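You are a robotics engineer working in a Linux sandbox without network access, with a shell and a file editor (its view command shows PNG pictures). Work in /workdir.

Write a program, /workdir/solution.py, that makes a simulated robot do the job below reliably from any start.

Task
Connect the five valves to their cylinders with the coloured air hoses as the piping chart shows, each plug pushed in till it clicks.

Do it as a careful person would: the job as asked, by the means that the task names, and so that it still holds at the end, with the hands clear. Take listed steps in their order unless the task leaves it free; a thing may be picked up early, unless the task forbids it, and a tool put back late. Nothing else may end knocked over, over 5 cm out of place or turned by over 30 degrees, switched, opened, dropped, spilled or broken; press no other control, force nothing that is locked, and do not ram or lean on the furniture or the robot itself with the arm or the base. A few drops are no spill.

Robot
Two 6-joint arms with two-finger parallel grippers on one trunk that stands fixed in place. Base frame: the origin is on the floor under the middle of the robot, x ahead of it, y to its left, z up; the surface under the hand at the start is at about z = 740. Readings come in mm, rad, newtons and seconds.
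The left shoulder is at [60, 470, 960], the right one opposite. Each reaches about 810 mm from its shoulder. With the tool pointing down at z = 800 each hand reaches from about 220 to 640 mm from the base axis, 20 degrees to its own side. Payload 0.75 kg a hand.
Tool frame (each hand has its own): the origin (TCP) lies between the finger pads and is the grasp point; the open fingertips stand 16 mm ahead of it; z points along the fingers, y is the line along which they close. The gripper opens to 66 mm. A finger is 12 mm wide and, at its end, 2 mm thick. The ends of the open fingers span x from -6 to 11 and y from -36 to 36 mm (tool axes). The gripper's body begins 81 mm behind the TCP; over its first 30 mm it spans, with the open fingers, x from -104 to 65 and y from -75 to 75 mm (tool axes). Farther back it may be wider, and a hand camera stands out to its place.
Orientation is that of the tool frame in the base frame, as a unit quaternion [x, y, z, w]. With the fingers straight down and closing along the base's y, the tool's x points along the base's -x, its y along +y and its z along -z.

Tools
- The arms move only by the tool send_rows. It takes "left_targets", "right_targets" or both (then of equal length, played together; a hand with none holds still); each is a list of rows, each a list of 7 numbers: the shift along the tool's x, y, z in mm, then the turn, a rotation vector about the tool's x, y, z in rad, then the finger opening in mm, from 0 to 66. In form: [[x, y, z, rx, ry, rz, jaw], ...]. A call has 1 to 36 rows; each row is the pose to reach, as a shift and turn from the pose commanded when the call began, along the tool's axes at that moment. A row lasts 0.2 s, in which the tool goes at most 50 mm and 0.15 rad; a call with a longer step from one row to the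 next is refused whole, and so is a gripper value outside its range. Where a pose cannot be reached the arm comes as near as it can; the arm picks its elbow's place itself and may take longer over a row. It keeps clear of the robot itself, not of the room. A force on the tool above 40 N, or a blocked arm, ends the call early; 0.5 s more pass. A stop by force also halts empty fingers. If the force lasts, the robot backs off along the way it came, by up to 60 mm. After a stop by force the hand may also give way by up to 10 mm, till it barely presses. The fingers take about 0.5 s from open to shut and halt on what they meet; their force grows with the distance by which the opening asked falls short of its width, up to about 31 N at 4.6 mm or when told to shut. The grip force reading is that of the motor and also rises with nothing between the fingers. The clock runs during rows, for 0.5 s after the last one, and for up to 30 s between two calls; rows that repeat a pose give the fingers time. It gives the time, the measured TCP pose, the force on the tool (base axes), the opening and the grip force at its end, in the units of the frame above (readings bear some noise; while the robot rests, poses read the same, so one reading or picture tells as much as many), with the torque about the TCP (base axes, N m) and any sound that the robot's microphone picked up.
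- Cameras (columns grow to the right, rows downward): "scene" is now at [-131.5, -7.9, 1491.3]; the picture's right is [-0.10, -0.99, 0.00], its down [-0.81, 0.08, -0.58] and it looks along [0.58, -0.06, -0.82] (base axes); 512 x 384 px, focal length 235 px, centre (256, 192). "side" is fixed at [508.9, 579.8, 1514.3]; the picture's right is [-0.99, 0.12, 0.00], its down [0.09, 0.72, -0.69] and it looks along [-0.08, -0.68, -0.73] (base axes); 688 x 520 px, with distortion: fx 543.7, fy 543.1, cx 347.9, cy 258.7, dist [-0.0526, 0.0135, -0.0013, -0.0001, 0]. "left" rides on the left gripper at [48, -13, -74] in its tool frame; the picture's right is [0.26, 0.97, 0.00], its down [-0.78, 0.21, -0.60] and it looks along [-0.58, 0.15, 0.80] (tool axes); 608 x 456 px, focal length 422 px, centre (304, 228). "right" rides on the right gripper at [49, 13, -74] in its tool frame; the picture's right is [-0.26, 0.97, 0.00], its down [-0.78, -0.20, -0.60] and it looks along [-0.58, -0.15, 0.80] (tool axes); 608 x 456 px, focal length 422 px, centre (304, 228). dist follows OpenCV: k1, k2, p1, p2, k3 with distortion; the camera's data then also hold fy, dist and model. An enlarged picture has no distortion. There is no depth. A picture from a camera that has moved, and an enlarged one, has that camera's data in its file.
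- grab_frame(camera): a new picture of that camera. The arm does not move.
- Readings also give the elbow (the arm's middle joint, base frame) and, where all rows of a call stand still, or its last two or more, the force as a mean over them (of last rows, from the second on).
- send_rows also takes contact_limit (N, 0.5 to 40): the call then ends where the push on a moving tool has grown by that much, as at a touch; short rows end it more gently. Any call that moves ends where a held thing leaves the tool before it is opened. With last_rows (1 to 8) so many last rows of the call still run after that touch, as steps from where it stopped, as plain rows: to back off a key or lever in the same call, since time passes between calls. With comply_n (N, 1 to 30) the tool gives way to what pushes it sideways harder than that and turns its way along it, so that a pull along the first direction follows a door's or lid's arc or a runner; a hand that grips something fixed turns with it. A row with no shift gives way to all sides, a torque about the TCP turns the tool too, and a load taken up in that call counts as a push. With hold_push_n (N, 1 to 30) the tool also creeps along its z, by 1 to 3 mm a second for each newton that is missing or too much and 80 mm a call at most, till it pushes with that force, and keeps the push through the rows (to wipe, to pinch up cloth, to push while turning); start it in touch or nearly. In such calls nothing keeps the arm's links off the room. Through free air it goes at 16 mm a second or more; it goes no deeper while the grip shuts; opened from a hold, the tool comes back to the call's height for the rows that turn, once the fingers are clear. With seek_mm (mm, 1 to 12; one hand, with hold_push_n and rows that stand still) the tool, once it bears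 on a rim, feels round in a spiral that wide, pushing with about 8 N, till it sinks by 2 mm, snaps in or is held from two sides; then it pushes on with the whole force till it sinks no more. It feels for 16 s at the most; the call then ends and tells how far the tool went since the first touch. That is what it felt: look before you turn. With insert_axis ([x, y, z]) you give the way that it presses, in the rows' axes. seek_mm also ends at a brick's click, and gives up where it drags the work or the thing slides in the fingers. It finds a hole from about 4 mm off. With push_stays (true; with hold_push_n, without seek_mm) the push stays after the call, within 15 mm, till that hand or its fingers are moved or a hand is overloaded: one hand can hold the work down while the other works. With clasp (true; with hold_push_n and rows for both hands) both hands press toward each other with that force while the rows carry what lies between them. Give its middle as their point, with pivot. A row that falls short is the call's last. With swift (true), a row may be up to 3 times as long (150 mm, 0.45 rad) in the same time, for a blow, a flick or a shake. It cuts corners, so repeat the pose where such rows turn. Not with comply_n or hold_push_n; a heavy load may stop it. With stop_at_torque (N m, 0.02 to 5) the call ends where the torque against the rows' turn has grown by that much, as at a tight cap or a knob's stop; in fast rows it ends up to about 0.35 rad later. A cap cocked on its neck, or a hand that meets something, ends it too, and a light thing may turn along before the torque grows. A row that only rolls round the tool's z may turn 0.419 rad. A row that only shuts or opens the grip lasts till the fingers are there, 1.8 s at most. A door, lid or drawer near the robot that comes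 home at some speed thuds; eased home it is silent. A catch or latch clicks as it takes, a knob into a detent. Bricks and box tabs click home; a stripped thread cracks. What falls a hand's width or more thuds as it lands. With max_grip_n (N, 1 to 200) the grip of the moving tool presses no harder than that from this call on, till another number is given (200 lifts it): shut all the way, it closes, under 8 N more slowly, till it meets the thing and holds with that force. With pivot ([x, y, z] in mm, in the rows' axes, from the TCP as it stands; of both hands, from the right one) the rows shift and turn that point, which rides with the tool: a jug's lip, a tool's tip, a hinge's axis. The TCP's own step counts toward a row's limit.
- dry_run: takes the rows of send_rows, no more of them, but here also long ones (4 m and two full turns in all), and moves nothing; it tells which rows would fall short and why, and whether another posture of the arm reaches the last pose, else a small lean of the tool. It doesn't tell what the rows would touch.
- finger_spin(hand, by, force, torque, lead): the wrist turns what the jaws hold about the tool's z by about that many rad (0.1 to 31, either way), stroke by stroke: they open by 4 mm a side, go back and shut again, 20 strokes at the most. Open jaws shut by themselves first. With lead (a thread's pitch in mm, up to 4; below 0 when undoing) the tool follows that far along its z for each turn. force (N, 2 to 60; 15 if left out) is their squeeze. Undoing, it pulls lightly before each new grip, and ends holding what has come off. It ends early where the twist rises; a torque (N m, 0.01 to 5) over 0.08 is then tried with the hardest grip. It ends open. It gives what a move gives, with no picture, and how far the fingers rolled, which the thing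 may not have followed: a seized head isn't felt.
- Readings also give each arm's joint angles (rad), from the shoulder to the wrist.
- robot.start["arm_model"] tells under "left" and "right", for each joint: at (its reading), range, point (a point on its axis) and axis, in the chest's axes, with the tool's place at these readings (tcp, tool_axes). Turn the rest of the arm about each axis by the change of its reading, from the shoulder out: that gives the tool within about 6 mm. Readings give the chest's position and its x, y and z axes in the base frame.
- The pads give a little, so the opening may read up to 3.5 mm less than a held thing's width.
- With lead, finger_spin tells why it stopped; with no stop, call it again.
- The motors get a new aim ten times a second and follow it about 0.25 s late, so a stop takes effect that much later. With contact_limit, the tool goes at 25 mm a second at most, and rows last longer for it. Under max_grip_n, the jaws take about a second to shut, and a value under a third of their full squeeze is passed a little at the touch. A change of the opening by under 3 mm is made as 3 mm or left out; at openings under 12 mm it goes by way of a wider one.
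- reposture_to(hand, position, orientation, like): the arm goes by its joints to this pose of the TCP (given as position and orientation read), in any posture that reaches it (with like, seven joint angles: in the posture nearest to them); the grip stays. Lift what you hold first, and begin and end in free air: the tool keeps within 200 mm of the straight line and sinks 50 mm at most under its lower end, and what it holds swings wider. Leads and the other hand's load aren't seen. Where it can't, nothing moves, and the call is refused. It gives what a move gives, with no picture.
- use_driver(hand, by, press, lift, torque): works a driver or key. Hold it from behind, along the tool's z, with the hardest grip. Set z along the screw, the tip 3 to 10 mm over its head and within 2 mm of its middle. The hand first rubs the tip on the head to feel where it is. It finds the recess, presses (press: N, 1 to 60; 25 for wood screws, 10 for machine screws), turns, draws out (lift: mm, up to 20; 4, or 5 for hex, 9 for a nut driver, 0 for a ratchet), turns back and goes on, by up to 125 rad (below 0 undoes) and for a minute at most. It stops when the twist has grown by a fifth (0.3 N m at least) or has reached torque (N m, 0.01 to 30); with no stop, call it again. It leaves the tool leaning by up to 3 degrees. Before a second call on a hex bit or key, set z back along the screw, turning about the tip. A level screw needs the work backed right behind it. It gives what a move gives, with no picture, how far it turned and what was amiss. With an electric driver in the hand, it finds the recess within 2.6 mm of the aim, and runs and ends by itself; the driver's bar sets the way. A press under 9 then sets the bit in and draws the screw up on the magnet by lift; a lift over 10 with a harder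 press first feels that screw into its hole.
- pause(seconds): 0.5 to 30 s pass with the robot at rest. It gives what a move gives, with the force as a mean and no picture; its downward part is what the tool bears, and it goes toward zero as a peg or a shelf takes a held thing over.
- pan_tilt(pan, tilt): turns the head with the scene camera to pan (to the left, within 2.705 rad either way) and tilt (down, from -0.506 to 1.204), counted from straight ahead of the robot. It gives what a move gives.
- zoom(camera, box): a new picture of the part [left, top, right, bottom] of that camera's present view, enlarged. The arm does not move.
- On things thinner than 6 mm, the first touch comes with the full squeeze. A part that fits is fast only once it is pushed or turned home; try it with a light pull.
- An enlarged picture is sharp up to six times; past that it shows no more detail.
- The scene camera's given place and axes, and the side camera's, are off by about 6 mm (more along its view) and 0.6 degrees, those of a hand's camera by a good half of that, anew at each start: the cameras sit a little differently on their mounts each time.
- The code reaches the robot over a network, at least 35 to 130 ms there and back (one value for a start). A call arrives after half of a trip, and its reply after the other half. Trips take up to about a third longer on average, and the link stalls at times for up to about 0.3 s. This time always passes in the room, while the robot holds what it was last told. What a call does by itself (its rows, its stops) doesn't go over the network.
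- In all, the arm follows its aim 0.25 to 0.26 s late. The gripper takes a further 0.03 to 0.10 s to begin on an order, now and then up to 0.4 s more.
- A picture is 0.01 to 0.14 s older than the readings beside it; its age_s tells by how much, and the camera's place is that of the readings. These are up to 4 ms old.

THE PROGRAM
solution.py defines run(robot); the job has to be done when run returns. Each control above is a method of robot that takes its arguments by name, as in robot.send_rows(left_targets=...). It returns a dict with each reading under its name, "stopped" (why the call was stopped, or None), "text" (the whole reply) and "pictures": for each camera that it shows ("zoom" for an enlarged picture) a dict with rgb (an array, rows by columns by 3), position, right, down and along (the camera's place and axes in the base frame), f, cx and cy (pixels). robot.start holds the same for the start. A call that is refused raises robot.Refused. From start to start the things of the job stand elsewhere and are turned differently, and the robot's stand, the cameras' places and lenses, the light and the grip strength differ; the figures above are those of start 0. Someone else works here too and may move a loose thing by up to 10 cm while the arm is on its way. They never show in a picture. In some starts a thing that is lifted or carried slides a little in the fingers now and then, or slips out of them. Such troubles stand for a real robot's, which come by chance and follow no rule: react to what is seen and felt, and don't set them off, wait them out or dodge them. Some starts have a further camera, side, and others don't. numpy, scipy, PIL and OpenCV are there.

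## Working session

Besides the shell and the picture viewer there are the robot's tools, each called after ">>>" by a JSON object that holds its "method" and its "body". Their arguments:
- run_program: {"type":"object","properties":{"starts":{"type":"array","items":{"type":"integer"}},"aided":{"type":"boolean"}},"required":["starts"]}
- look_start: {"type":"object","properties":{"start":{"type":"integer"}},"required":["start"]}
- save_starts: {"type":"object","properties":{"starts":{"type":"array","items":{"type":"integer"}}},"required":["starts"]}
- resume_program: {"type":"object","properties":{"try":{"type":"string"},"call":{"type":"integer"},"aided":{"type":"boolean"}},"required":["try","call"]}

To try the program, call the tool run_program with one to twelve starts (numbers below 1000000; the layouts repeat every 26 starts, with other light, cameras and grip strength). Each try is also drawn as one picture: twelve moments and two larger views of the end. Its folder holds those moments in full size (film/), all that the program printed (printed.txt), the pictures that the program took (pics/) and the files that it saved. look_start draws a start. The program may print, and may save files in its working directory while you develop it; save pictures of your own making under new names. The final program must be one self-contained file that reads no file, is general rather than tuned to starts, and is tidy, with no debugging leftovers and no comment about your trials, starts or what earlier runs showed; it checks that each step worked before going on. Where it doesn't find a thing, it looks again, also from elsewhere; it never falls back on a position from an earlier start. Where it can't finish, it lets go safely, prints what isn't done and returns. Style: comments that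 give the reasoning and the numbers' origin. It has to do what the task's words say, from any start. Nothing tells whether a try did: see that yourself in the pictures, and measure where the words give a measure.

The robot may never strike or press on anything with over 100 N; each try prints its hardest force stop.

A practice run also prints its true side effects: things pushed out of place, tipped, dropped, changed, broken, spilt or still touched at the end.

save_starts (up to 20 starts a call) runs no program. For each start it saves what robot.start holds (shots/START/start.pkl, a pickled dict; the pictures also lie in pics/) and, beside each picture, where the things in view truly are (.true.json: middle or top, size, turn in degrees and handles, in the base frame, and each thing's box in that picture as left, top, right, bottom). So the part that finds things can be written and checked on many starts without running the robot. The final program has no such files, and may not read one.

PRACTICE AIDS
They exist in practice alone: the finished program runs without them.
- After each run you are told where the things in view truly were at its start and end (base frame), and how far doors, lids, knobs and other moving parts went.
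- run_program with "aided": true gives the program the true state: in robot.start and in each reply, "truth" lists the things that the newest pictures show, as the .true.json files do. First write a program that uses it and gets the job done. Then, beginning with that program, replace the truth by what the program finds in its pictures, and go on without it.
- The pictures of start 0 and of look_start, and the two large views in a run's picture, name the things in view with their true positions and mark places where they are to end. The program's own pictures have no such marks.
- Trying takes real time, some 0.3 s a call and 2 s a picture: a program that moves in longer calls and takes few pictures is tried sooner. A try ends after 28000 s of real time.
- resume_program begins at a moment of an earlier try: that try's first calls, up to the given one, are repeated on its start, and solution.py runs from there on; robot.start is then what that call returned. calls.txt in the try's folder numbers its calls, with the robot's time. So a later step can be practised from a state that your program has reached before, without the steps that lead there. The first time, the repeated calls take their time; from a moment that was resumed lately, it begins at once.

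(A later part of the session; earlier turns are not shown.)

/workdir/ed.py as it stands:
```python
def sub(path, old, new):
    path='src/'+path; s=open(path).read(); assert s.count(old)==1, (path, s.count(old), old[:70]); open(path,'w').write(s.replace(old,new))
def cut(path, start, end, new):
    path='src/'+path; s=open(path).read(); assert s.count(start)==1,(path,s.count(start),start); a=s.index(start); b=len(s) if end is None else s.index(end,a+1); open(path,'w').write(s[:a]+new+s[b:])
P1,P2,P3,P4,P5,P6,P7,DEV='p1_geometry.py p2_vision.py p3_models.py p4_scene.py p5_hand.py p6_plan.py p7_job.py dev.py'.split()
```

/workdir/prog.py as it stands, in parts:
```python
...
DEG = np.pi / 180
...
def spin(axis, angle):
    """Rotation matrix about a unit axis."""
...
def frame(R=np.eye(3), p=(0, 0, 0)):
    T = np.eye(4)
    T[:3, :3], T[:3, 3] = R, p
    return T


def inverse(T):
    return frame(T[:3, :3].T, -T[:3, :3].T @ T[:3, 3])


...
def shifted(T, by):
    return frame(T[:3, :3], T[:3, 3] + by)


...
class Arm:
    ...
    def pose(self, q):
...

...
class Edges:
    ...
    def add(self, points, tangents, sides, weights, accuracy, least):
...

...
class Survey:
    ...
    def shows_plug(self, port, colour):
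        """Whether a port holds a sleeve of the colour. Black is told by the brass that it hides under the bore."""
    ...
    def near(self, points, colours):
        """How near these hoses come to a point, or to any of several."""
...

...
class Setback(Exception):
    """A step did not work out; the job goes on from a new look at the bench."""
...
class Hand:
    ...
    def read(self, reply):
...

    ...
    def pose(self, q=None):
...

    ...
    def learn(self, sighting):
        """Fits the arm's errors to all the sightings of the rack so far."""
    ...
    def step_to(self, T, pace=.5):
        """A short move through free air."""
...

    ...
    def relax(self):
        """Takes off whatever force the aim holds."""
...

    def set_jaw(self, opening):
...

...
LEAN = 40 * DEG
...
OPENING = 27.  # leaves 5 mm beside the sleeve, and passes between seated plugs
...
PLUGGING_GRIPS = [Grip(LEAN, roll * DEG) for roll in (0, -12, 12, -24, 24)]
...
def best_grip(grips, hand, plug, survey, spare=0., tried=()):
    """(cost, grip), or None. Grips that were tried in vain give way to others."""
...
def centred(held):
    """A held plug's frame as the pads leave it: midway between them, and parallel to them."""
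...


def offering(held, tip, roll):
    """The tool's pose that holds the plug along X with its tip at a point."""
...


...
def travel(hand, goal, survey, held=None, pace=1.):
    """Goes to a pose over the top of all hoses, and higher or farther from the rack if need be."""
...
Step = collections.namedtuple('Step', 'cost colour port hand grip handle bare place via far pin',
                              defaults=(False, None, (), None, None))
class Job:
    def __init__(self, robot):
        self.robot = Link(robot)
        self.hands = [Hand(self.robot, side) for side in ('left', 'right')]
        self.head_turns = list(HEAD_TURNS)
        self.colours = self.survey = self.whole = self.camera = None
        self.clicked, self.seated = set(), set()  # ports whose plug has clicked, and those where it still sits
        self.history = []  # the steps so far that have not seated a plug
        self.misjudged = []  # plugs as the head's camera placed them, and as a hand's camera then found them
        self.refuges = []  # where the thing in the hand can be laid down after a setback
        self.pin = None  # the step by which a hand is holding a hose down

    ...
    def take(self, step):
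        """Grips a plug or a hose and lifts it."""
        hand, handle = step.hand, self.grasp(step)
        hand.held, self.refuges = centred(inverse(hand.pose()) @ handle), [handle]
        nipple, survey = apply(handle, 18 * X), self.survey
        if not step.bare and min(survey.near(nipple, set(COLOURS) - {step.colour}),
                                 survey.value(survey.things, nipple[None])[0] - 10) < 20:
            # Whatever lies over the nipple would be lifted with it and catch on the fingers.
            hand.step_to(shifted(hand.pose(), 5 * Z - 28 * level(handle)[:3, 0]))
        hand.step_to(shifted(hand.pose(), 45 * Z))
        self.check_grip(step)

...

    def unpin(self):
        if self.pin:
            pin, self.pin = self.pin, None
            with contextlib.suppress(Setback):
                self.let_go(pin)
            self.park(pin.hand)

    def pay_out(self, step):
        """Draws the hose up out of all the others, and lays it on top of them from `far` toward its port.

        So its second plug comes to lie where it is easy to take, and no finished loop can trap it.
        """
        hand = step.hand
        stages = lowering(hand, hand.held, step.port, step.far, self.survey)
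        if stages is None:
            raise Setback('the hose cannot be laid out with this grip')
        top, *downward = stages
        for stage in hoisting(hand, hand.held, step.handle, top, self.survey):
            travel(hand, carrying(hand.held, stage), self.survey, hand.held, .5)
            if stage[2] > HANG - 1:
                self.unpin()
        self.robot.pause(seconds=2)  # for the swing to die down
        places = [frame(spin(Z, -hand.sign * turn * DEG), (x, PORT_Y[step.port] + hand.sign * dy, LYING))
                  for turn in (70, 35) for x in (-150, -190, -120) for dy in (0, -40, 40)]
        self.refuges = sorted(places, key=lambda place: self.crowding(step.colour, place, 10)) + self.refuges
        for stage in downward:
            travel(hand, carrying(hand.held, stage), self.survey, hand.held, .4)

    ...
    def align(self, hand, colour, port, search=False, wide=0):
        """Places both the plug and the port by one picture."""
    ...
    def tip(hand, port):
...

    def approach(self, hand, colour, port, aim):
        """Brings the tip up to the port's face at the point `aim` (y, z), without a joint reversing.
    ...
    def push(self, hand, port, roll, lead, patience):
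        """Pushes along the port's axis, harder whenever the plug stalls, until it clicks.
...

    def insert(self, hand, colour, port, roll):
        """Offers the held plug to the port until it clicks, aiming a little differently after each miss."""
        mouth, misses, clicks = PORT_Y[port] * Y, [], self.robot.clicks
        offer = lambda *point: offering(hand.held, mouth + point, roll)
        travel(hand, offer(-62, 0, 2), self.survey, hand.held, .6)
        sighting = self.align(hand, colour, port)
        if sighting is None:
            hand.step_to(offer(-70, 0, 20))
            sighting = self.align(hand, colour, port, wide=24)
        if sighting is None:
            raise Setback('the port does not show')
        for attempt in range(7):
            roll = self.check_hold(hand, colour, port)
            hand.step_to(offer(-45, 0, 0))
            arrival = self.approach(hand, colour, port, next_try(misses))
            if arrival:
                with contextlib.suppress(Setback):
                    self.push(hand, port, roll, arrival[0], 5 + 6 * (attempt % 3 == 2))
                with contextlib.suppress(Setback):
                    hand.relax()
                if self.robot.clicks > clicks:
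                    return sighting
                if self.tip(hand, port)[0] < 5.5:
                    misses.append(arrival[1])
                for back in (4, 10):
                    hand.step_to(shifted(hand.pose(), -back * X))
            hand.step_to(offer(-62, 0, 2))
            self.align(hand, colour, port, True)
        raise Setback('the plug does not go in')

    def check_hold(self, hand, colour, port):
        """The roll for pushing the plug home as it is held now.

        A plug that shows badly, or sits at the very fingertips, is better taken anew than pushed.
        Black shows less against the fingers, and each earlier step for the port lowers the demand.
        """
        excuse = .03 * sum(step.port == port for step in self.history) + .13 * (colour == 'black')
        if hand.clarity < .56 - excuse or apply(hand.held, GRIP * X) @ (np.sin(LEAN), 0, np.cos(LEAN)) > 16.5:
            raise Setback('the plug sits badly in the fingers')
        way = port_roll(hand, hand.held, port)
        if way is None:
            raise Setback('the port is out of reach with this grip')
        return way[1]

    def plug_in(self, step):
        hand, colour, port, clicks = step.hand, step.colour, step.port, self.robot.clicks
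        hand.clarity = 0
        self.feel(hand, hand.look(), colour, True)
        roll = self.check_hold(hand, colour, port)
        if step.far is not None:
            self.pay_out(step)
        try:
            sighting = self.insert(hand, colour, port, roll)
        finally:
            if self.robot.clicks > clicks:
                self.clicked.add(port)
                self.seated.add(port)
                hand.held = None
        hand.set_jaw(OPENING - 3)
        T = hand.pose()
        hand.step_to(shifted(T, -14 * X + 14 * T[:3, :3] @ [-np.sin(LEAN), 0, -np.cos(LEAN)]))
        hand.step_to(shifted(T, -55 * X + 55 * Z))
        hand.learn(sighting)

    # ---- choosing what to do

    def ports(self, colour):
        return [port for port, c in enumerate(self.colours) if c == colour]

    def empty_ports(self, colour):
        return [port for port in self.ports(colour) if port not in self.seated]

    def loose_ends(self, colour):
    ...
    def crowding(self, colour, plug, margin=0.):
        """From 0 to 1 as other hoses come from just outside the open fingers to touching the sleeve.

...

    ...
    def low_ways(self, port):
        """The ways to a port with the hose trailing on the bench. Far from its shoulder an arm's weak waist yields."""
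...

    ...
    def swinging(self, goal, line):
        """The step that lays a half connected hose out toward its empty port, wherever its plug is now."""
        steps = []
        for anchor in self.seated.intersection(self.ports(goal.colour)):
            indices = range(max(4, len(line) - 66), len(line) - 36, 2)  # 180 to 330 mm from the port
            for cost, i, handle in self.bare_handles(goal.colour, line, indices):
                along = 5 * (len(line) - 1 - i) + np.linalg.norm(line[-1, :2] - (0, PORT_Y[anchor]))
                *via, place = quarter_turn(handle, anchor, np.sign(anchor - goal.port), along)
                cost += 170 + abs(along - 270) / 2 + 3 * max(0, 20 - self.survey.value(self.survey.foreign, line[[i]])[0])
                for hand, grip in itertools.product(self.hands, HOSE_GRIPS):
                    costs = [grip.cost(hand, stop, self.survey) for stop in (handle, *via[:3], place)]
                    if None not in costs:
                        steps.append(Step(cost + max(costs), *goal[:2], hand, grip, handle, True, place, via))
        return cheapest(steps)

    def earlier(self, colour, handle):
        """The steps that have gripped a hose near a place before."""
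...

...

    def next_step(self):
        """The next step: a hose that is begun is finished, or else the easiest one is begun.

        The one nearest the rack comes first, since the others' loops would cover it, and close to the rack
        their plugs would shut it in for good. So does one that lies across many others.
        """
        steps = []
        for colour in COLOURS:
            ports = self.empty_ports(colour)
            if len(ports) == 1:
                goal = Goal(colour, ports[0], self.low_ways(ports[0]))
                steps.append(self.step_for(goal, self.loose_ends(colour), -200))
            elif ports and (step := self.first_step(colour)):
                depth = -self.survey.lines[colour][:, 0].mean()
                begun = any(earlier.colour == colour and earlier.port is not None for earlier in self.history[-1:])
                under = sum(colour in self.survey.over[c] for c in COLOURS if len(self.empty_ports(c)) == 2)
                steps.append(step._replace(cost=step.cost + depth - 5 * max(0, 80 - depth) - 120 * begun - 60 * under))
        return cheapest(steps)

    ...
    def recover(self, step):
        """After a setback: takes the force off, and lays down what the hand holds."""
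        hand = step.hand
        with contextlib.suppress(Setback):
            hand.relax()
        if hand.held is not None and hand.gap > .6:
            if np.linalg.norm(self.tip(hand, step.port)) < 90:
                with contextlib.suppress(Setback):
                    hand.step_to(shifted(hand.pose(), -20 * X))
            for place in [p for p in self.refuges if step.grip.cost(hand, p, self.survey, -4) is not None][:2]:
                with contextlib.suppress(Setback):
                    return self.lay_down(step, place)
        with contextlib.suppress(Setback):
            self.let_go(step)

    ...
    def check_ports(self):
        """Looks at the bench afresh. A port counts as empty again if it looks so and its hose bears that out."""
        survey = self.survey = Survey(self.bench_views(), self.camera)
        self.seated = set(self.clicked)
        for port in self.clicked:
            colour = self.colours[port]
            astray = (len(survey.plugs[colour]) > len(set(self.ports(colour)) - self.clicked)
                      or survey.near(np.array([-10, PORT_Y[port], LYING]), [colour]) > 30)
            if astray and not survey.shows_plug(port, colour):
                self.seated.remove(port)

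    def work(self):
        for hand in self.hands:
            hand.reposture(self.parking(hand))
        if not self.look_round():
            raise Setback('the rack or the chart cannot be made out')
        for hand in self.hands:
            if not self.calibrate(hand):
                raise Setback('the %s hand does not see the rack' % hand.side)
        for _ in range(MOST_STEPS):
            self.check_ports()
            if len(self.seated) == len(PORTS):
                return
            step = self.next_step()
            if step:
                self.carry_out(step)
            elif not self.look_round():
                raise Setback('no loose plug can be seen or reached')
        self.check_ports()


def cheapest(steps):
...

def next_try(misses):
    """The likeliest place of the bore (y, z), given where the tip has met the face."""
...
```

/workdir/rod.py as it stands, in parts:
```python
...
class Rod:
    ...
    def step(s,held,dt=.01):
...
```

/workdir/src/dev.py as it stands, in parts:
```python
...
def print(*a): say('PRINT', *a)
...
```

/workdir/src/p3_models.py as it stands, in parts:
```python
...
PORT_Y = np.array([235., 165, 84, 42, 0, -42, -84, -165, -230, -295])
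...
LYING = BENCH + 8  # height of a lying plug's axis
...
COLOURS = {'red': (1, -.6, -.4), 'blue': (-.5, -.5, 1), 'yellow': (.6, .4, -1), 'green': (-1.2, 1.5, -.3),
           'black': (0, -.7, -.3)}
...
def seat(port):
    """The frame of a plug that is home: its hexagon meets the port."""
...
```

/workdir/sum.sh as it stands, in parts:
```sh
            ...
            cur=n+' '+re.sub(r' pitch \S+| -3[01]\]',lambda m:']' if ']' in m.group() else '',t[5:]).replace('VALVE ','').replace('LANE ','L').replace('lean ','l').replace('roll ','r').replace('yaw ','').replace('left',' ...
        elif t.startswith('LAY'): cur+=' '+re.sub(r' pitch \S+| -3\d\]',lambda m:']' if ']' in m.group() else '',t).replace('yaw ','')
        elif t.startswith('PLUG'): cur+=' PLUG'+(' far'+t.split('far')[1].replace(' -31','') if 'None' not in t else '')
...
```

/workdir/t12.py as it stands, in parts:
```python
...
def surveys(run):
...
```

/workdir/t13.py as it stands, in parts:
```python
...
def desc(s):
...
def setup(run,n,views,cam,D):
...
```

```bash
cd /workdir && awk -F'[][ ]' '$2>=303 && $2<=437' runs/032_start63/dev.txt | cut -c1-175 | grep -v "search share" | awk 'NR<=75 || /align|push|touch|STOP|PRINT/' | cut -c1-150 | sed 's/  */ /g'
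```

```text
[303 477s] TAKE left yellow VALVE C [-147.4 202.8 -31.3] yaw 91 pitch 0.0 lean 40 roll -12 crowd 0.00 cost 201
[305 486s] spot [-145.9 202.4 -32. ] yaw 91 pitch 0.7 moved [ 1.5 -0.4 -0.7]
[307 489s] spot [-146. 202.4 -31.6] yaw 91 pitch 0.4 moved [-0.1 -0.1 0.4]
[319 504s] took gap 14.0 held [ 5.1 0. 13.8] lean 38.6 skew -0.0
[319 504s] PLUG yellow VALVE C -12.0 far [-150. 340. -31.3]
[320 504s] felt held [ 4.8 0. 14.5] lean 38.5 skew 0.2 share 0.95
[321 509s] carried [-150.3 402.4 109.2] err [ 1.3 -0.3 -1.4] F [ 7.8 -5.3 -1.7]
[322 514s] carried [-148.8 362. 452.3] err [-1.7 3.2 1.7] F [ -6.5 6.3 -10.1]
[323 518s] carried [-89.9 304. 448.7] err [ 0.2 -2.6 -1.9] F [ 5.3 -5.9 6.3]
[324 524s] carried [-132.5 222.6 452.2] err [0.4 2.7 1.4] F [-8.2 3.5 -9.3]
[326 529s] carried [-131.8 221.3 375.5] err [ 1.3 1.3 -0.2] F [ 9.9 -2.3 5.3]
[327 533s] carried [-110.1 7.6 231.5] err [-5.1 -2.3 2.8] F [-8.8 10.4 -3.4]
[328 537s] carried [-77.5 -32.3 118.7] err [ 2.5 -2.3 2. ] F [-9.1 14.6 -1.6]
[329 541s] carried [-84.2 2.2 -4.5] err [ 0.3 2. -6.4] F [-0.2 0.8 3.6]
[330 541s] align tip [-61.7 2. -4. ] dir 0.5 -0.0 held [ 4.9 0. 14.6] lean 38.2 skew 0.3 share 0.71 rack True fix [-0.1 0.3 -0.6] [ 0. -0. 0
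[331 543s] tip [-46.5 1.1 -8. ] dir 0.0 -0.3 f F [-5.9 8.6 3. ] lag [ -2 -23 -14 2 -2 -7]
[332 544s] tip [-34.2 -1.1 -1.8] dir -0.2 -0.3 f F [-6.3 11. 2.2] lag [ -1 -20 -19 2 6 -5]
[333 545s] tip [-25.8 -0.6 -1.5] dir -0.1 -0.3 f F [-5.5 11.3 3.1] lag [ -3 -21 -19 2 6 -8]
[334 546s] tip [-15.9 0.1 -0.5] dir -0.2 -0.2 f F [-6.1 10. 3. ] lag [ 0 -25 -12 1 4 0]
[335 546s] align tip [-15.8 0.5 -0.6] dir -0.0 -0.2 held [ 4.9 0. 14.6] lean 38.0 skew 0.4 share 0.91 rack True fix [-0.2 -0.1 -0.4] [ 0. -0.1
[336 547s] tip [-12.6 -0.9 -0.9] dir -0.2 -0.2 f F [-7.4 11.4 2.4] lag [ -1 -27 -10 -1 5 1]
[337 548s] tip [-7.1 0.2 0.5] dir -0.1 -0.2 f F [-7.7 12.3 2.3] lag [ 0 -25 -12 -1 5 1]
[338 548s] align tip [-7. 0.3 0.8] dir -0.1 -0.2 held [ 4.9 0. 14.6] lean 37.9 skew 0.4 share 0.88 rack True fix [-0.2 -0.2 -0.7] [-0. -0.2 -0
[339 549s] tip [-4.8 0.2 -0.5] dir -0.1 -0.2 f F [-7.5 12.6 2.1] lag [ -1 -24 -16 1 7 -2]
[340 550s] tip [-2.1 0.8 0.3] dir -0.1 -0.2 f F [-8. 12.4 2.9] lag [ -2 -19 -25 5 9 -6]
[341 551s] tip [ 0.7 -0.7 -0.3] dir -0.1 -0.3 f F [-10.2 11.7 2.4] lag [ -2 -21 -20 1 7 -3]
[341 551s] touch [ 0.7 -0.7 -0.3]
[342 552s] tip [ 0.9 -0.9 -0.4] dir -0.1 -0.4 f 2.0 F [-11.4 11.7 4.1] lag [-16 -19 -24 -18 4 6]
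[343 554s] tip [ 2.9 -1.1 -1.4] dir -0.3 0.2 f 5.0 F [-13. 11.4 1. ] lag [-39 -30 -12 -18 -5 8]
[344 555s] tip [ 3.8 -1.5 -1.3] dir -0.2 0.3 f 5.0 F [-16.9 15.3 2.5] lag [-41 -28 -18 -13 -2 -1]
[345 556s] tip [ 7.5 -0.7 -0.3] dir -0.7 0.7 f 8.0 F [-18.5 12.9 0.7] lag [-59 -30 -18 -24 1 9]
[346 557s] tip [ 8.2 -0.8 -0.3] dir -0.5 0.7 f 8.0 F [-22.4 17.5 4.8] lag [-65 -25 -28 -17 -1 -4]
[347 559s] tip [ 8.6 -1.4 -0.6] dir -0.9 0.8 f 11.0 F [-24.2 15.2 5.2] lag [-88 -28 -28 -30 -3 4]
[348 560s] tip [ 8.8 -1.7 -0.7] dir -0.8 0.9 f 14.0 F [-31. 20.7 4.6] lag [-111 -33 -24 -42 -10 2]
[349 561s] tip [ 8.9 -2.2 -0.7] dir -1.0 1.1 f 17.0 F [-30.9 15. 4.3] lag [-121 -37 -27 -49 -15 -1]
[350 562s] STOPPED stopped in row 3 (left hand): the force on the tool passed its limit at 40 N (the readings are from after the stop); the commanded 
[351 564s] tip [ 8.8 -1.5 -0.9] dir -1.0 1.1 f 20.0 F [-3.6 4.4 0.7] lag [ 0 -24 -8 -3 -1 0]
[352 565s] tip [ 7.9 -0.3 -0.1] dir -1.0 1.5 f F [ 13.2 -16.7 -4.3] lag [ 7 -34 -7 2 8 -7]
[353 566s] tip [-7.4 -3.8 -3.7] dir -1.6 1.5 f F [ 8.2 -12.4 -5.2] lag [ -8 -39 -7 0 1 -4]
[354 567s] tip [-61.9 2. -2.7] dir 0.1 -0.1 f F [ 6.4 -12.4 -6.2] lag [ 2 -42 1 -6 -8 4]
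[355 567s] align tip [-62.1 1.7 -2.7] dir -0.1 -0.1 held [ 4.9 0.1 14.6] lean 37.9 skew 0.2 share 0.65 rack True fix [-0.1 0.2 -0.6] [-0.1 -0.2
[356 569s] tip [-43.8 2.8 5.9] dir 0.2 0.1 f F [-5.1 8.7 2.9] lag [ 3 11 -39 7 8 -14]
[357 570s] tip [-35.4 -3.4 1.1] dir -0.2 0.1 f F [-6.4 10.7 3.2] lag [ -2 -16 -6 -3 5 1]
[358 571s] tip [-23.4 -1.6 0.6] dir -0.2 0.2 f F [-7.8 11. 2.1] lag [ -1 -21 6 -7 1 9]
[359 572s] tip [-19.5 0.8 -0.6] dir -0.1 0.1 f F [-6.7 10.7 3.1] lag [ -3 -18 -1 -6 0 3]
[360 572s] align tip [-19.3 1. -0.7] dir -0.1 0.4 held [ 4.9 0.2 14.6] lean 37.7 skew 0.2 share 0.86 rack True fix [-0.4 0. -0.4] [-0.1 -0.2 
[361 574s] tip [-11.2 -1. 0.4] dir -0.3 0.5 f F [-6.2 11.1 2.7] lag [ -2 -19 2 -7 3 8]
[362 574s] tip [-8.2 -0.9 -0.6] dir -0.3 0.4 f F [-7.6 11.4 2.9] lag [ -4 -21 5 -7 1 7]
[363 574s] align tip [-8.2 -0.9 -0.6] dir -0.3 0.6 held [ 4.9 0.2 14.6] lean 37.5 skew 0.1 share 0.88 rack True fix [-0.3 0.1 -0.3] [-0.1 -0.2 -0.
[364 576s] tip [-3.2 -0.7 -0.1] dir -0.3 0.6 f F [-7.4 11.4 2.5] lag [ -3 -25 13 -10 -2 12]
[365 577s] tip [-3.3 -0.9 -0. ] dir -0.3 0.6 f F [-7.7 11.6 2.8] lag [ -6 -23 9 -9 -2 8]
[366 578s] tip [ 0.9 -0.5 -0.8] dir -0.2 0.5 f F [-10.2 14.4 3.9] lag [ -7 -27 16 -12 -8 10]
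[366 578s] touch [ 0.9 -0.5 -0.8]
[367 580s] tip [ 0.8 -1.6 -1.9] dir 0.1 -0.1 f 2.0 F [-9.1 6.8 2.6] lag [-25 -34 28 -24 -23 16]
[368 581s] tip [ 3.7 -1.7 -2.4] dir -0.2 0.1 f 5.0 F [-9. 5.2 1.9] lag [-42 -36 28 -39 -19 25]
[369 582s] tip [ 4.1 -2.1 -3.1] dir -0.3 0.2 f 5.0 F [-19.9 17.2 3.7] lag [-47 -34 21 -32 -20 19]
[370 583s] tip [ 4.5 -2.2 -3.3] dir -0.1 0.5 f 8.0 F [-8.5 -1.4 1.9] lag [-70 -35 14 -34 -15 1]
[371 584s] tip [ 4.6 -2.4 -3.2] dir -0.5 0.6 f 11.0 F [-18.9 8.8 2.6] lag [-92 -35 10 -48 -16 8]
[372 586s] tip [ 6. -2. -3.] dir -0.7 0.9 f 14.0 F [-28.8 17.6 3.2] lag [-114 -39 11 -56 -18 13]
[373 587s] tip [ 6.3 -2. -3.1] dir -0.8 1.0 f 14.0 F [-29.4 18.1 3.8] lag [-116 -37 7 -52 -18 9]
[374 588s] STOPPED stopped in row 3 (left hand): the force on the tool passed its limit at 40 N (the readings are from after the stop); the commanded 
[375 590s] tip [ 6.6 -1.4 -3.4] dir -0.7 0.9 f 17.0 F [-5. 8.5 1.1] lag [ 0 -24 -7 -6 -3 2]
[376 590s] tip [ 6.6 -1.2 -3.3] dir -0.8 1.3 f F [ 12. -14.9 -3.4] lag [ 7 -42 9 -5 1 7]
[377 592s] tip [-8.5 -3.5 -9.3] dir -1.4 0.8 f F [ 8.7 -14.8 -6.1] lag [ -5 -42 -4 -13 -1 7]
[378 593s] tip [-62.2 0.6 0. ] dir -0.2 0.2 f F [ 8.2 -12.8 -5.3] lag [ 1 -35 -8 3 3 -6]
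[379 593s] align tip [-62.8 0.6 3. ] dir 0.2 4.6 held [ 5.3 0. 14.3] lean 33.1 skew -0.4 share 0.73 rack True fix [-0.4 0.2 -0.9] [ 0. -0.2 
[380 596s] tip [-45. 1.1 -0.4] dir 0.0 -0.2 f F [ 1.3 -2.6 -4.9] lag [ 0 -33 -17 -3 -6 1]
[381 597s] tip [-31.9 -5.7 16.4] dir -0.2 0.8 f F [-2. 1.7 0.7] lag [ -2 -9 -14 -2 3 1]
[382 598s] tip [-24.3 -2.2 16.9] dir -0.1 0.9 f F [-2.9 5. 3.7] lag [ 0 -1 -21 2 8 -7]
[383 599s] tip [-19.9 -0.5 12.7] dir -0.2 0.8 f F [-6.6 8.7 3. ] lag [ -3 -1 -24 1 7 -5]
[384 599s] align tip [-19.9 -0.3 12.3] dir -0.1 1.0 held [ 5.3 0. 14.3] lean 32.9 skew -0.4 share 0.79 rack True fix [-0.3 -0. -0.4] [-0. -0.2
[385 600s] tip [-11.5 1. 8.4] dir 0.1 0.9 f F [-6.9 9.1 3.4] lag [ -1 0 -26 2 7 -8]
[386 601s] tip [-8.2 -0.6 6.8] dir -0.1 1.0 f F [-7.2 10.2 2.7] lag [ -2 2 -30 2 11 -7]
[387 601s] align tip [-8.2 -0.5 7. ] dir -0.1 1.1 held [ 5.3 0. 14.3] lean 32.7 skew -0.4 share 0.83 rack True fix [-0.3 0. -0.5] [-0. -0.2 -0
[388 602s] tip [-3.3 -1.6 5.8] dir -0.1 1.2 f F [-7.2 10.8 1.9] lag [ -2 -1 -22 -1 11 -4]
[390 604s] touch [-0.2 -1.7 4.5]
[394 609s] push False f 11.0 depth 0.0 lag0 -91
[399 614s] align tip [-61.5 -2.4 4.9] dir -0.3 0.4 held [ 5.3 0. 14.3] lean 32.6 skew -0.3 share 0.71 rack True fix [-0.1 0.1 -0.8] [ 0. -0.1
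[404 619s] align tip [-18.7 -0.4 -1.4] dir 0.1 0.2 held [ 5.3 0. 14.3] lean 32.6 skew -0.2 share 0.81 rack True fix [-0.2 -0.1 -0.3] [-0. -0.1 
[407 622s] align tip [-9. -0.4 -0.3] dir 0.2 0.2 held [ 5.3 0. 14.3] lean 32.5 skew -0.2 share 0.82 rack True fix [-0.2 -0. -0.3] [-0. -0.2 -0.
[410 625s] touch [ 0.8 -0. 1. ]
[419 636s] push False f 20.0 depth 8.9 lag0 -121
[423 640s] STOPPED stopped in row 2 (left hand): the force on the tool passed its limit at 40 N (the readings are from after the stop); the commanded 
[423 640s] PRINT Setback with the yellow hose for VALVE C: stopped in row 2 (left hand): the force on the tool passed its limit at 40 N (the readings 
[425 643s] STOPPED stopped in row 3 (left hand): the force on the tool passed its limit at 40 N (the readings are from after the stop); the commanded 
[426 644s] STOPPED stopped in row 3 (left hand): the force on the tool passed its limit at 40 N (the readings are from after the stop); the commanded 
```

```bash
cd /workdir && cat > t44.py <<'E'
import glob,re,numpy as np,collections
R=collections.defaultdict(list)
for f in sorted(glob.glob('runs/028_start*/dev.txt')+glob.glob('runs/03[02]_start*/dev.txt')):
    L=open(f).read().split('\n');lastd=None
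    for i,l in enumerate(L):
        if ' TAKE ' in l: w=l.split();hand=w[3][0];roll=re.search(r'roll (\S+)',l).group(1)
        if ' PLUG ' in l: port=' '.join(l.split()[4:6]);port=port if 'LIFT' not in port else 'LIFT'
        m=re.search(r'align tip.*held \[\s*(\S+)\s+\S+\s+(\S+?)\s*\] lean (\S+)',l)
        if m: held=m.groups()
        m=re.search(r'tip \[\s*(\S+)\s+(\S+)\s+(\S+?)\s*\] dir (\S+) (\S+) f (\S+) F',l)
        if m: lastd=m.groups()
        m=re.search(r'push (\w+) f (\S+) depth (\S+)',l)
        stop='STOPPED' in l and 'force' in l
        if m and m.group(1)=='True': R[hand,port].append(float(m.group(2)))
        elif (m and float(m.group(3))>2.5) or (stop and lastd and re.search(r' f \d',L[i-1])): print(f[5:-8],l.split()[0][1:],hand,port,'roll',roll,held,lastd,'STOP'*stop)
for k in sorted(R): print(k,len(R[k]),sorted(collections.Counter(R[k]).items()))
E
python3 t44.py
```

```text
028_start15 169 r LANE 4 roll 0 ('3.6', '10.', '37.7') ('9.9', '0.7', '-1.8', '0.8', '0.3', '20.0') 
028_start18 515 r LANE 4 roll 0 ('6.1', '8.1', '44.1') ('7.3', '0.4', '-2.8', '0.7', '-0.2', '20.0') 
028_start21 474 r LIFT roll 0 ('9.1', '5.1', '45.9') ('8.2', '0.1', '-2.1', '0.5', '-0.3', '20.0') 
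028_start23 395 l LANE 1 roll 12 ('4.9', '12.', '39.8') ('8.7', '-0.4', '-1.6', '-0.7', '0.6', '20.0') 
030_start27 236 l LANE 1 roll 12 ('5.3', '12.3', '40.6') ('12.7', '-1.1', '-0.7', '-1.6', '0.9', '20.0') 
030_start29 405 r LANE 4 roll 0 ('5.2', '8.6', '44.0') ('7.', '-0.3', '-2.5', '-0.1', '0.1', '17.0') STOP
030_start31 534 l VALVE C roll -12 ('4.6', '11.9', '37.4') ('8.2', '-1.5', '-3.7', '-0.0', '0.4', '20.0') 
030_start31 535 l VALVE C roll -12 ('4.6', '11.9', '37.4') ('8.2', '-1.5', '-3.7', '-0.0', '0.4', '20.0') STOP
030_start34 396 l LANE 1 roll 12 ('5.5', '11.8', '40.2') ('6.9', '-1.5', '-3.5', '-1.1', '0.2', '20.0') 
030_start38 675 r VALVE B roll -24 ('6.2', '13.', '39.6') ('8.7', '-0.7', '-0.9', '0.3', '0.7', '14.0') STOP
030_start42 524 r LIFT roll 0 ('7.7', '6.5', '42.5') ('6.9', '-0.2', '-4.', '0.7', '-0.3', '20.0') 
030_start48 834 r LIFT roll 0 ('7.8', '6.4', '45.5') ('11.4', '0.2', '-1.9', '0.9', '-0.4', '20.0') 
030_start49 526 r VALVE D roll 0 ('6.6', '6.6', '41.5') ('9.8', '1.6', '-1.1', '1.5', '1.1', '20.0') 
032_start53 403 r LANE 4 roll 0 ('4.6', '10.6', '43.8') ('8.4', '0.4', '-3.5', '0.2', '-0.0', '17.0') STOP
032_start57 216 l VALVE A roll -12 ('5.', '12.4', '37.6') ('8.9', '0.4', '-1.8', '0.0', '0.8', '14.0') STOP
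032_start60 649 r VALVE B roll -24 ('5.4', '14.3', '39.6') ('12.4', '1.9', '0.1', '1.5', '1.8', '17.0') STOP
032_start62 432 l LANE 1 roll 24 ('5.6', '13.1', '41.1') ('8.4', '0.4', '-2.2', '-0.3', '-0.1', '20.0') 
032_start63 350 l VALVE C roll -12 ('4.9', '14.6', '37.9') ('8.9', '-2.2', '-0.7', '-1.0', '1.1', '17.0') STOP
032_start63 374 l VALVE C roll -12 ('4.9', '14.6', '37.5') ('6.3', '-2.', '-3.1', '-0.8', '1.0', '14.0') STOP
032_start63 419 l VALVE C roll -12 ('5.3', '14.3', '32.5') ('8.9', '-0.7', '2.7', '-1.4', '1.8', '20.0') 
('l', 'LANE 1') 34 [(14.0, 13), (17.0, 20), (20.0, 1)]
('l', 'LANE 2') 27 [(11.0, 2), (14.0, 15), (17.0, 10)]
('l', 'VALVE A') 34 [(14.0, 21), (17.0, 12), (20.0, 1)]
('l', 'VALVE C') 27 [(14.0, 9), (17.0, 11), (20.0, 7)]
('r', 'LANE 2') 9 [(14.0, 2), (17.0, 6), (20.0, 1)]
('r', 'LANE 3') 35 [(11.0, 1), (14.0, 17), (17.0, 16), (20.0, 1)]
('r', 'LANE 4') 36 [(11.0, 2), (14.0, 13), (17.0, 20), (20.0, 1)]
('r', 'LIFT') 35 [(11.0, 3), (14.0, 14), (17.0, 9), (20.0, 9)]
('r', 'VALVE B') 35 [(14.0, 17), (17.0, 17), (20.0, 1)]
('r', 'VALVE C') 9 [(14.0, 3), (17.0, 6)]
('r', 'VALVE D') 35 [(11.0, 2), (14.0, 16), (17.0, 17)]
('r', 'VALVE E') 36 [(11.0, 2), (14.0, 21), (17.0, 12), (20.0, 1)]
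```

```bash
cd /workdir && grep -n "^def seat" -A4 src/*.py; grep -n "^GRIP\|^TIP\|^SLEEVE\|^HEX\|SEATED\|^NIPPLE" src/p3_models.py; python3 - <<'E'
from ed import *
sub(P7,'''        self.history = []''','''        self.wedged = set()  # ports in which a plug has stuck short of its click
        self.history = []''')
sub(P7,'''        hand.held, self.refuges = centred(inverse(hand.pose()) @ handle), [handle]
''','''        hand.held, self.refuges = centred(inverse(hand.pose()) @ handle), [handle]
        if step.port in self.wedged:
            self.refuges = self.places_before(step)
            return
''')
sub(P7,'''        places = [frame(spin(Z, -hand.sign * turn * DEG), (x, PORT_Y[step.port] + hand.sign * dy, LYING))
                  for turn in (70, 35) for x in (-150, -190, -120) for dy in (0, -40, 40)]
        self.refuges = sorted(places, key=lambda place: self.crowding(step.colour, place, 10)) + self.refuges
''','''        self.refuges = self.places_before(step) + self.refuges
''')
sub(P7,'''    def unpin(self):''','''    def places_before(self, step):
        """Places for a plug on the bench before its port, the least crowded first."""
        s = step.hand.sign
        places = [frame(spin(Z, -s * turn * DEG), (x, PORT_Y[step.port] + s * dy, LYING))
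                  for turn in (70, 35) for x in (-150, -190, -120) for dy in (0, -40, 40)]
        return sorted(places, key=lambda place: self.crowding(step.colour, place, 10))

    def unpin(self):''')
cut(P7,'''    def insert(self, hand, colour, port, roll):''','''    def check_hold(self''','''    def thrust(self, hand, port, roll, lead, patience):
        """Pushes the plug home, or else draws it out again; gives the depth that it reached."""
        clicks = self.robot.clicks
        with contextlib.suppress(Setback):
            self.push(hand, port, roll, lead, patience)
        with contextlib.suppress(Setback):
            hand.relax()
        depth = self.tip(hand, port)[0]
        if self.robot.clicks == clicks:
            if depth > 4:
                self.wedged.add(port)
            for back in (4, 10):
                hand.step_to(shifted(hand.pose(), -back * X))
            self.wedged.discard(port)
        return depth

    def insert(self, hand, colour, port, roll):
        """Offers the held plug to the port until it clicks, aiming a little differently after each miss."""
        mouth, misses, clicks = PORT_Y[port] * Y, [], self.robot.clicks
        offer = lambda *point: offering(hand.held, mouth + point, roll)
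        if port in self.wedged:
            self.thrust(hand, port, roll, hand.aim - hand.q, MOST_PUSH)
            if self.robot.clicks > clicks:
                return None
        travel(hand, offer(-62, 0, 2), self.survey, hand.held, .6)
        sighting = self.align(hand, colour, port)
        if sighting is None:
            hand.step_to(offer(-70, 0, 20))
            sighting = self.align(hand, colour, port, wide=24)
        if sighting is None:
            raise Setback('the port does not show')
        for attempt in range(7):
            roll = self.check_hold(hand, colour, port)
            hand.step_to(offer(-45, 0, 0))
            if arrival := self.approach(hand, colour, port, next_try(misses)):
                lead, touch = arrival
                if self.thrust(hand, port, roll, lead, 5 + 6 * (attempt % 3 == 2)) < 5.5:
                    misses.append(touch)
                if self.robot.clicks > clicks:
                    return sighting
            hand.step_to(offer(-62, 0, 2))
            self.align(hand, colour, port, True)
        raise Setback('the plug does not go in')

''')
cut(P7,'''                self.seated.add(port)
                hand.held = None
''','''    # ---- choosing what to do''','''                self.seated.add(port)
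                self.wedged.discard(port)
        self.leave_port(hand)
        if sighting:
            hand.learn(sighting)

    @staticmethod
    def leave_port(hand):
        """Opens the fingers and draws them off the plug, back and up."""
        hand.held = None
        hand.set_jaw(OPENING - 3)
        T = hand.pose()
        hand.step_to(shifted(T, -14 * X + 14 * T[:3, :3] @ [-np.sin(LEAN), 0, -np.cos(LEAN)]))
        hand.step_to(shifted(T, -55 * X + 55 * Z))

''')
sub(P7,'''        if hand.held is not None and hand.gap > .6:
''','''        if step.port in self.seated | self.wedged:
            with contextlib.suppress(Setback):
                return self.leave_port(hand)
        if hand.held is not None and hand.gap > .6:
''')
sub(P7,'''    def next_step(self):''','''    def reseating(self, port):
        """The step that grips a wedged plug afresh, which takes off the strain that made it stick."""
        plug, colour = shifted(seat(port), -5 * X), self.colours[port]  # it sticks where the latch begins
        steps = [Step(cost + grip[0], colour, port, hand, grip[1], plug) for cost, hand, _ in self.low_ways(port)
                 if (grip := best_grip(PLUGGING_GRIPS, hand, plug, self.survey, -3))]
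        return cheapest(steps) if len(self.earlier(colour, plug)) < 3 else None

    def next_step(self):''')
sub(P7,'''        steps = []
        for colour in COLOURS:
            ports = self.empty_ports(colour)
''','''        if step := cheapest(map(self.reseating, self.wedged)):
            return step
        self.wedged, steps = set(), []
        for colour in COLOURS:
            ports = self.empty_ports(colour)
''')
cut(P7,'''        self.seated = set(self.clicked)
''','''    def work(self):''','''        self.seated, filled = set(self.clicked), self.clicked | self.wedged
        for port in filled:
            colour = self.colours[port]
            astray = (len(survey.plugs[colour]) > len(set(self.ports(colour)) - filled)
                      or survey.near(np.array([-10, PORT_Y[port], LYING]), [colour]) > 30)
            if astray and not survey.shows_plug(port, colour):
                self.seated.discard(port)
                self.wedged.discard(port)

''')
E
cat > src/x4.py <<'E'
# dev: leave every first push short of its click, as if the plug had stuck
_thrust = Job.thrust; DONE = set()
def _stuck(job, hand, port, roll, lead, patience):
    global MOST_PUSH
    if port in DONE: return _thrust(job, hand, port, roll, lead, patience)
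    MOST_PUSH = 8.; clicks = job.robot.clicks
    try: job.push(hand, port, roll, lead, patience)
    finally: MOST_PUSH = 20.
    hand.relax(); depth = job.tip(hand, port)[0]
    if job.robot.clicks > clicks: return depth
    if depth > 6: DONE.add(port); job.wedged.add(port); raise Setback('staged')
    for back in (4, 10): hand.step_to(shifted(hand.pose(), -back * X))
    return depth
Job.thrust = _stuck
E
cat build.sh; ./build.sh - ; python3 - <<'E'
from t13 import *
for run in ('032_start63','032_start56'):
  for n,views,cam,D in surveys('runs/'+run):
    if n==31:
        j=setup('runs/'+run,n,views,cam,D)
        for p in range(10): print(desc(j.reseating(p)))
E
```

```text
src/p3_models.py:84:def seat(port):
src/p3_models.py-85-    """The frame of a plug that is home: its hexagon meets the port."""
src/p3_models.py-86-    return frame(p=(-HEX_FRONT, PORT_Y[port], 0))
src/p3_models.py-87-
src/p3_models.py-88-
#!/bin/bash
# ./build.sh [extra files]: program -> prog.py (importable), program + extras -> solution.py
cat src/p*.py > prog.py
if [ "$1" != "-" ]; then cat prog.py "$@" > solution.py; fi
red LANE 1 left cost 0 [-14. 235.] 0 lean 40 roll 0   
yellow LANE 2 left cost 0 [-14. 165.] 0 lean 40 roll 0   
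red VALVE A left cost 0 [-14.  84.] 0 lean 40 roll 0   
blue VALVE B left cost 0 [-14.  42.] 0 lean 40 roll 0   
yellow VALVE C right cost 1 [-14.   0.] 0 lean 40 roll 0   
black VALVE D right cost 0 [-14. -42.] 0 lean 40 roll 0   
green VALVE E right cost 0 [-14. -84.] 0 lean 40 roll 0   
blue LANE 3 right cost 0 [ -14. -165.] 0 lean 40 roll 0   
green LANE 4 right cost 0 [ -14. -230.] 0 lean 40 roll 0   
black LIFT right cost 15 [ -14. -295.] 0 lean 40 roll 0   
red LANE 1 left cost 0 [-14. 235.] 0 lean 40 roll 0   
yellow LANE 2 left cost 0 [-14. 165.] 0 lean 40 roll 0   
red VALVE A left cost 0 [-14.  84.] 0 lean 40 roll 0   
blue VALVE B left cost 12 [-14.  42.] 0 lean 40 roll 0   
yellow VALVE C right cost 0 [-14.   0.] 0 lean 40 roll 0   
black VALVE D right cost 0 [-14. -42.] 0 lean 40 roll 0   
green VALVE E right cost 0 [-14. -84.] 0 lean 40 roll 0   
blue LANE 3 right cost 0 [ -14. -165.] 0 lean 40 roll 0   
green LANE 4 right cost 0 [ -14. -230.] 0 lean 40 roll 0   
black LIFT right cost 1 [ -14. -295.] 0 lean 40 roll 0   
```

```bash
cd /workdir && sed -i 's/    if port in DONE: return/    if port in DONE or len(DONE) >= 3 or len(job.seated) < 4: return/' src/x4.py && sed -i "s/elif t.startswith('LAY')/elif t.startswith('PIN'): cur+='\\\\n  '+t[:70]\n        elif t.startswith('LAY')/" sum.sh && ./build.sh src/dev.py src/x4.py && python3 -c "import solution"
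```

```text
(no output)
```

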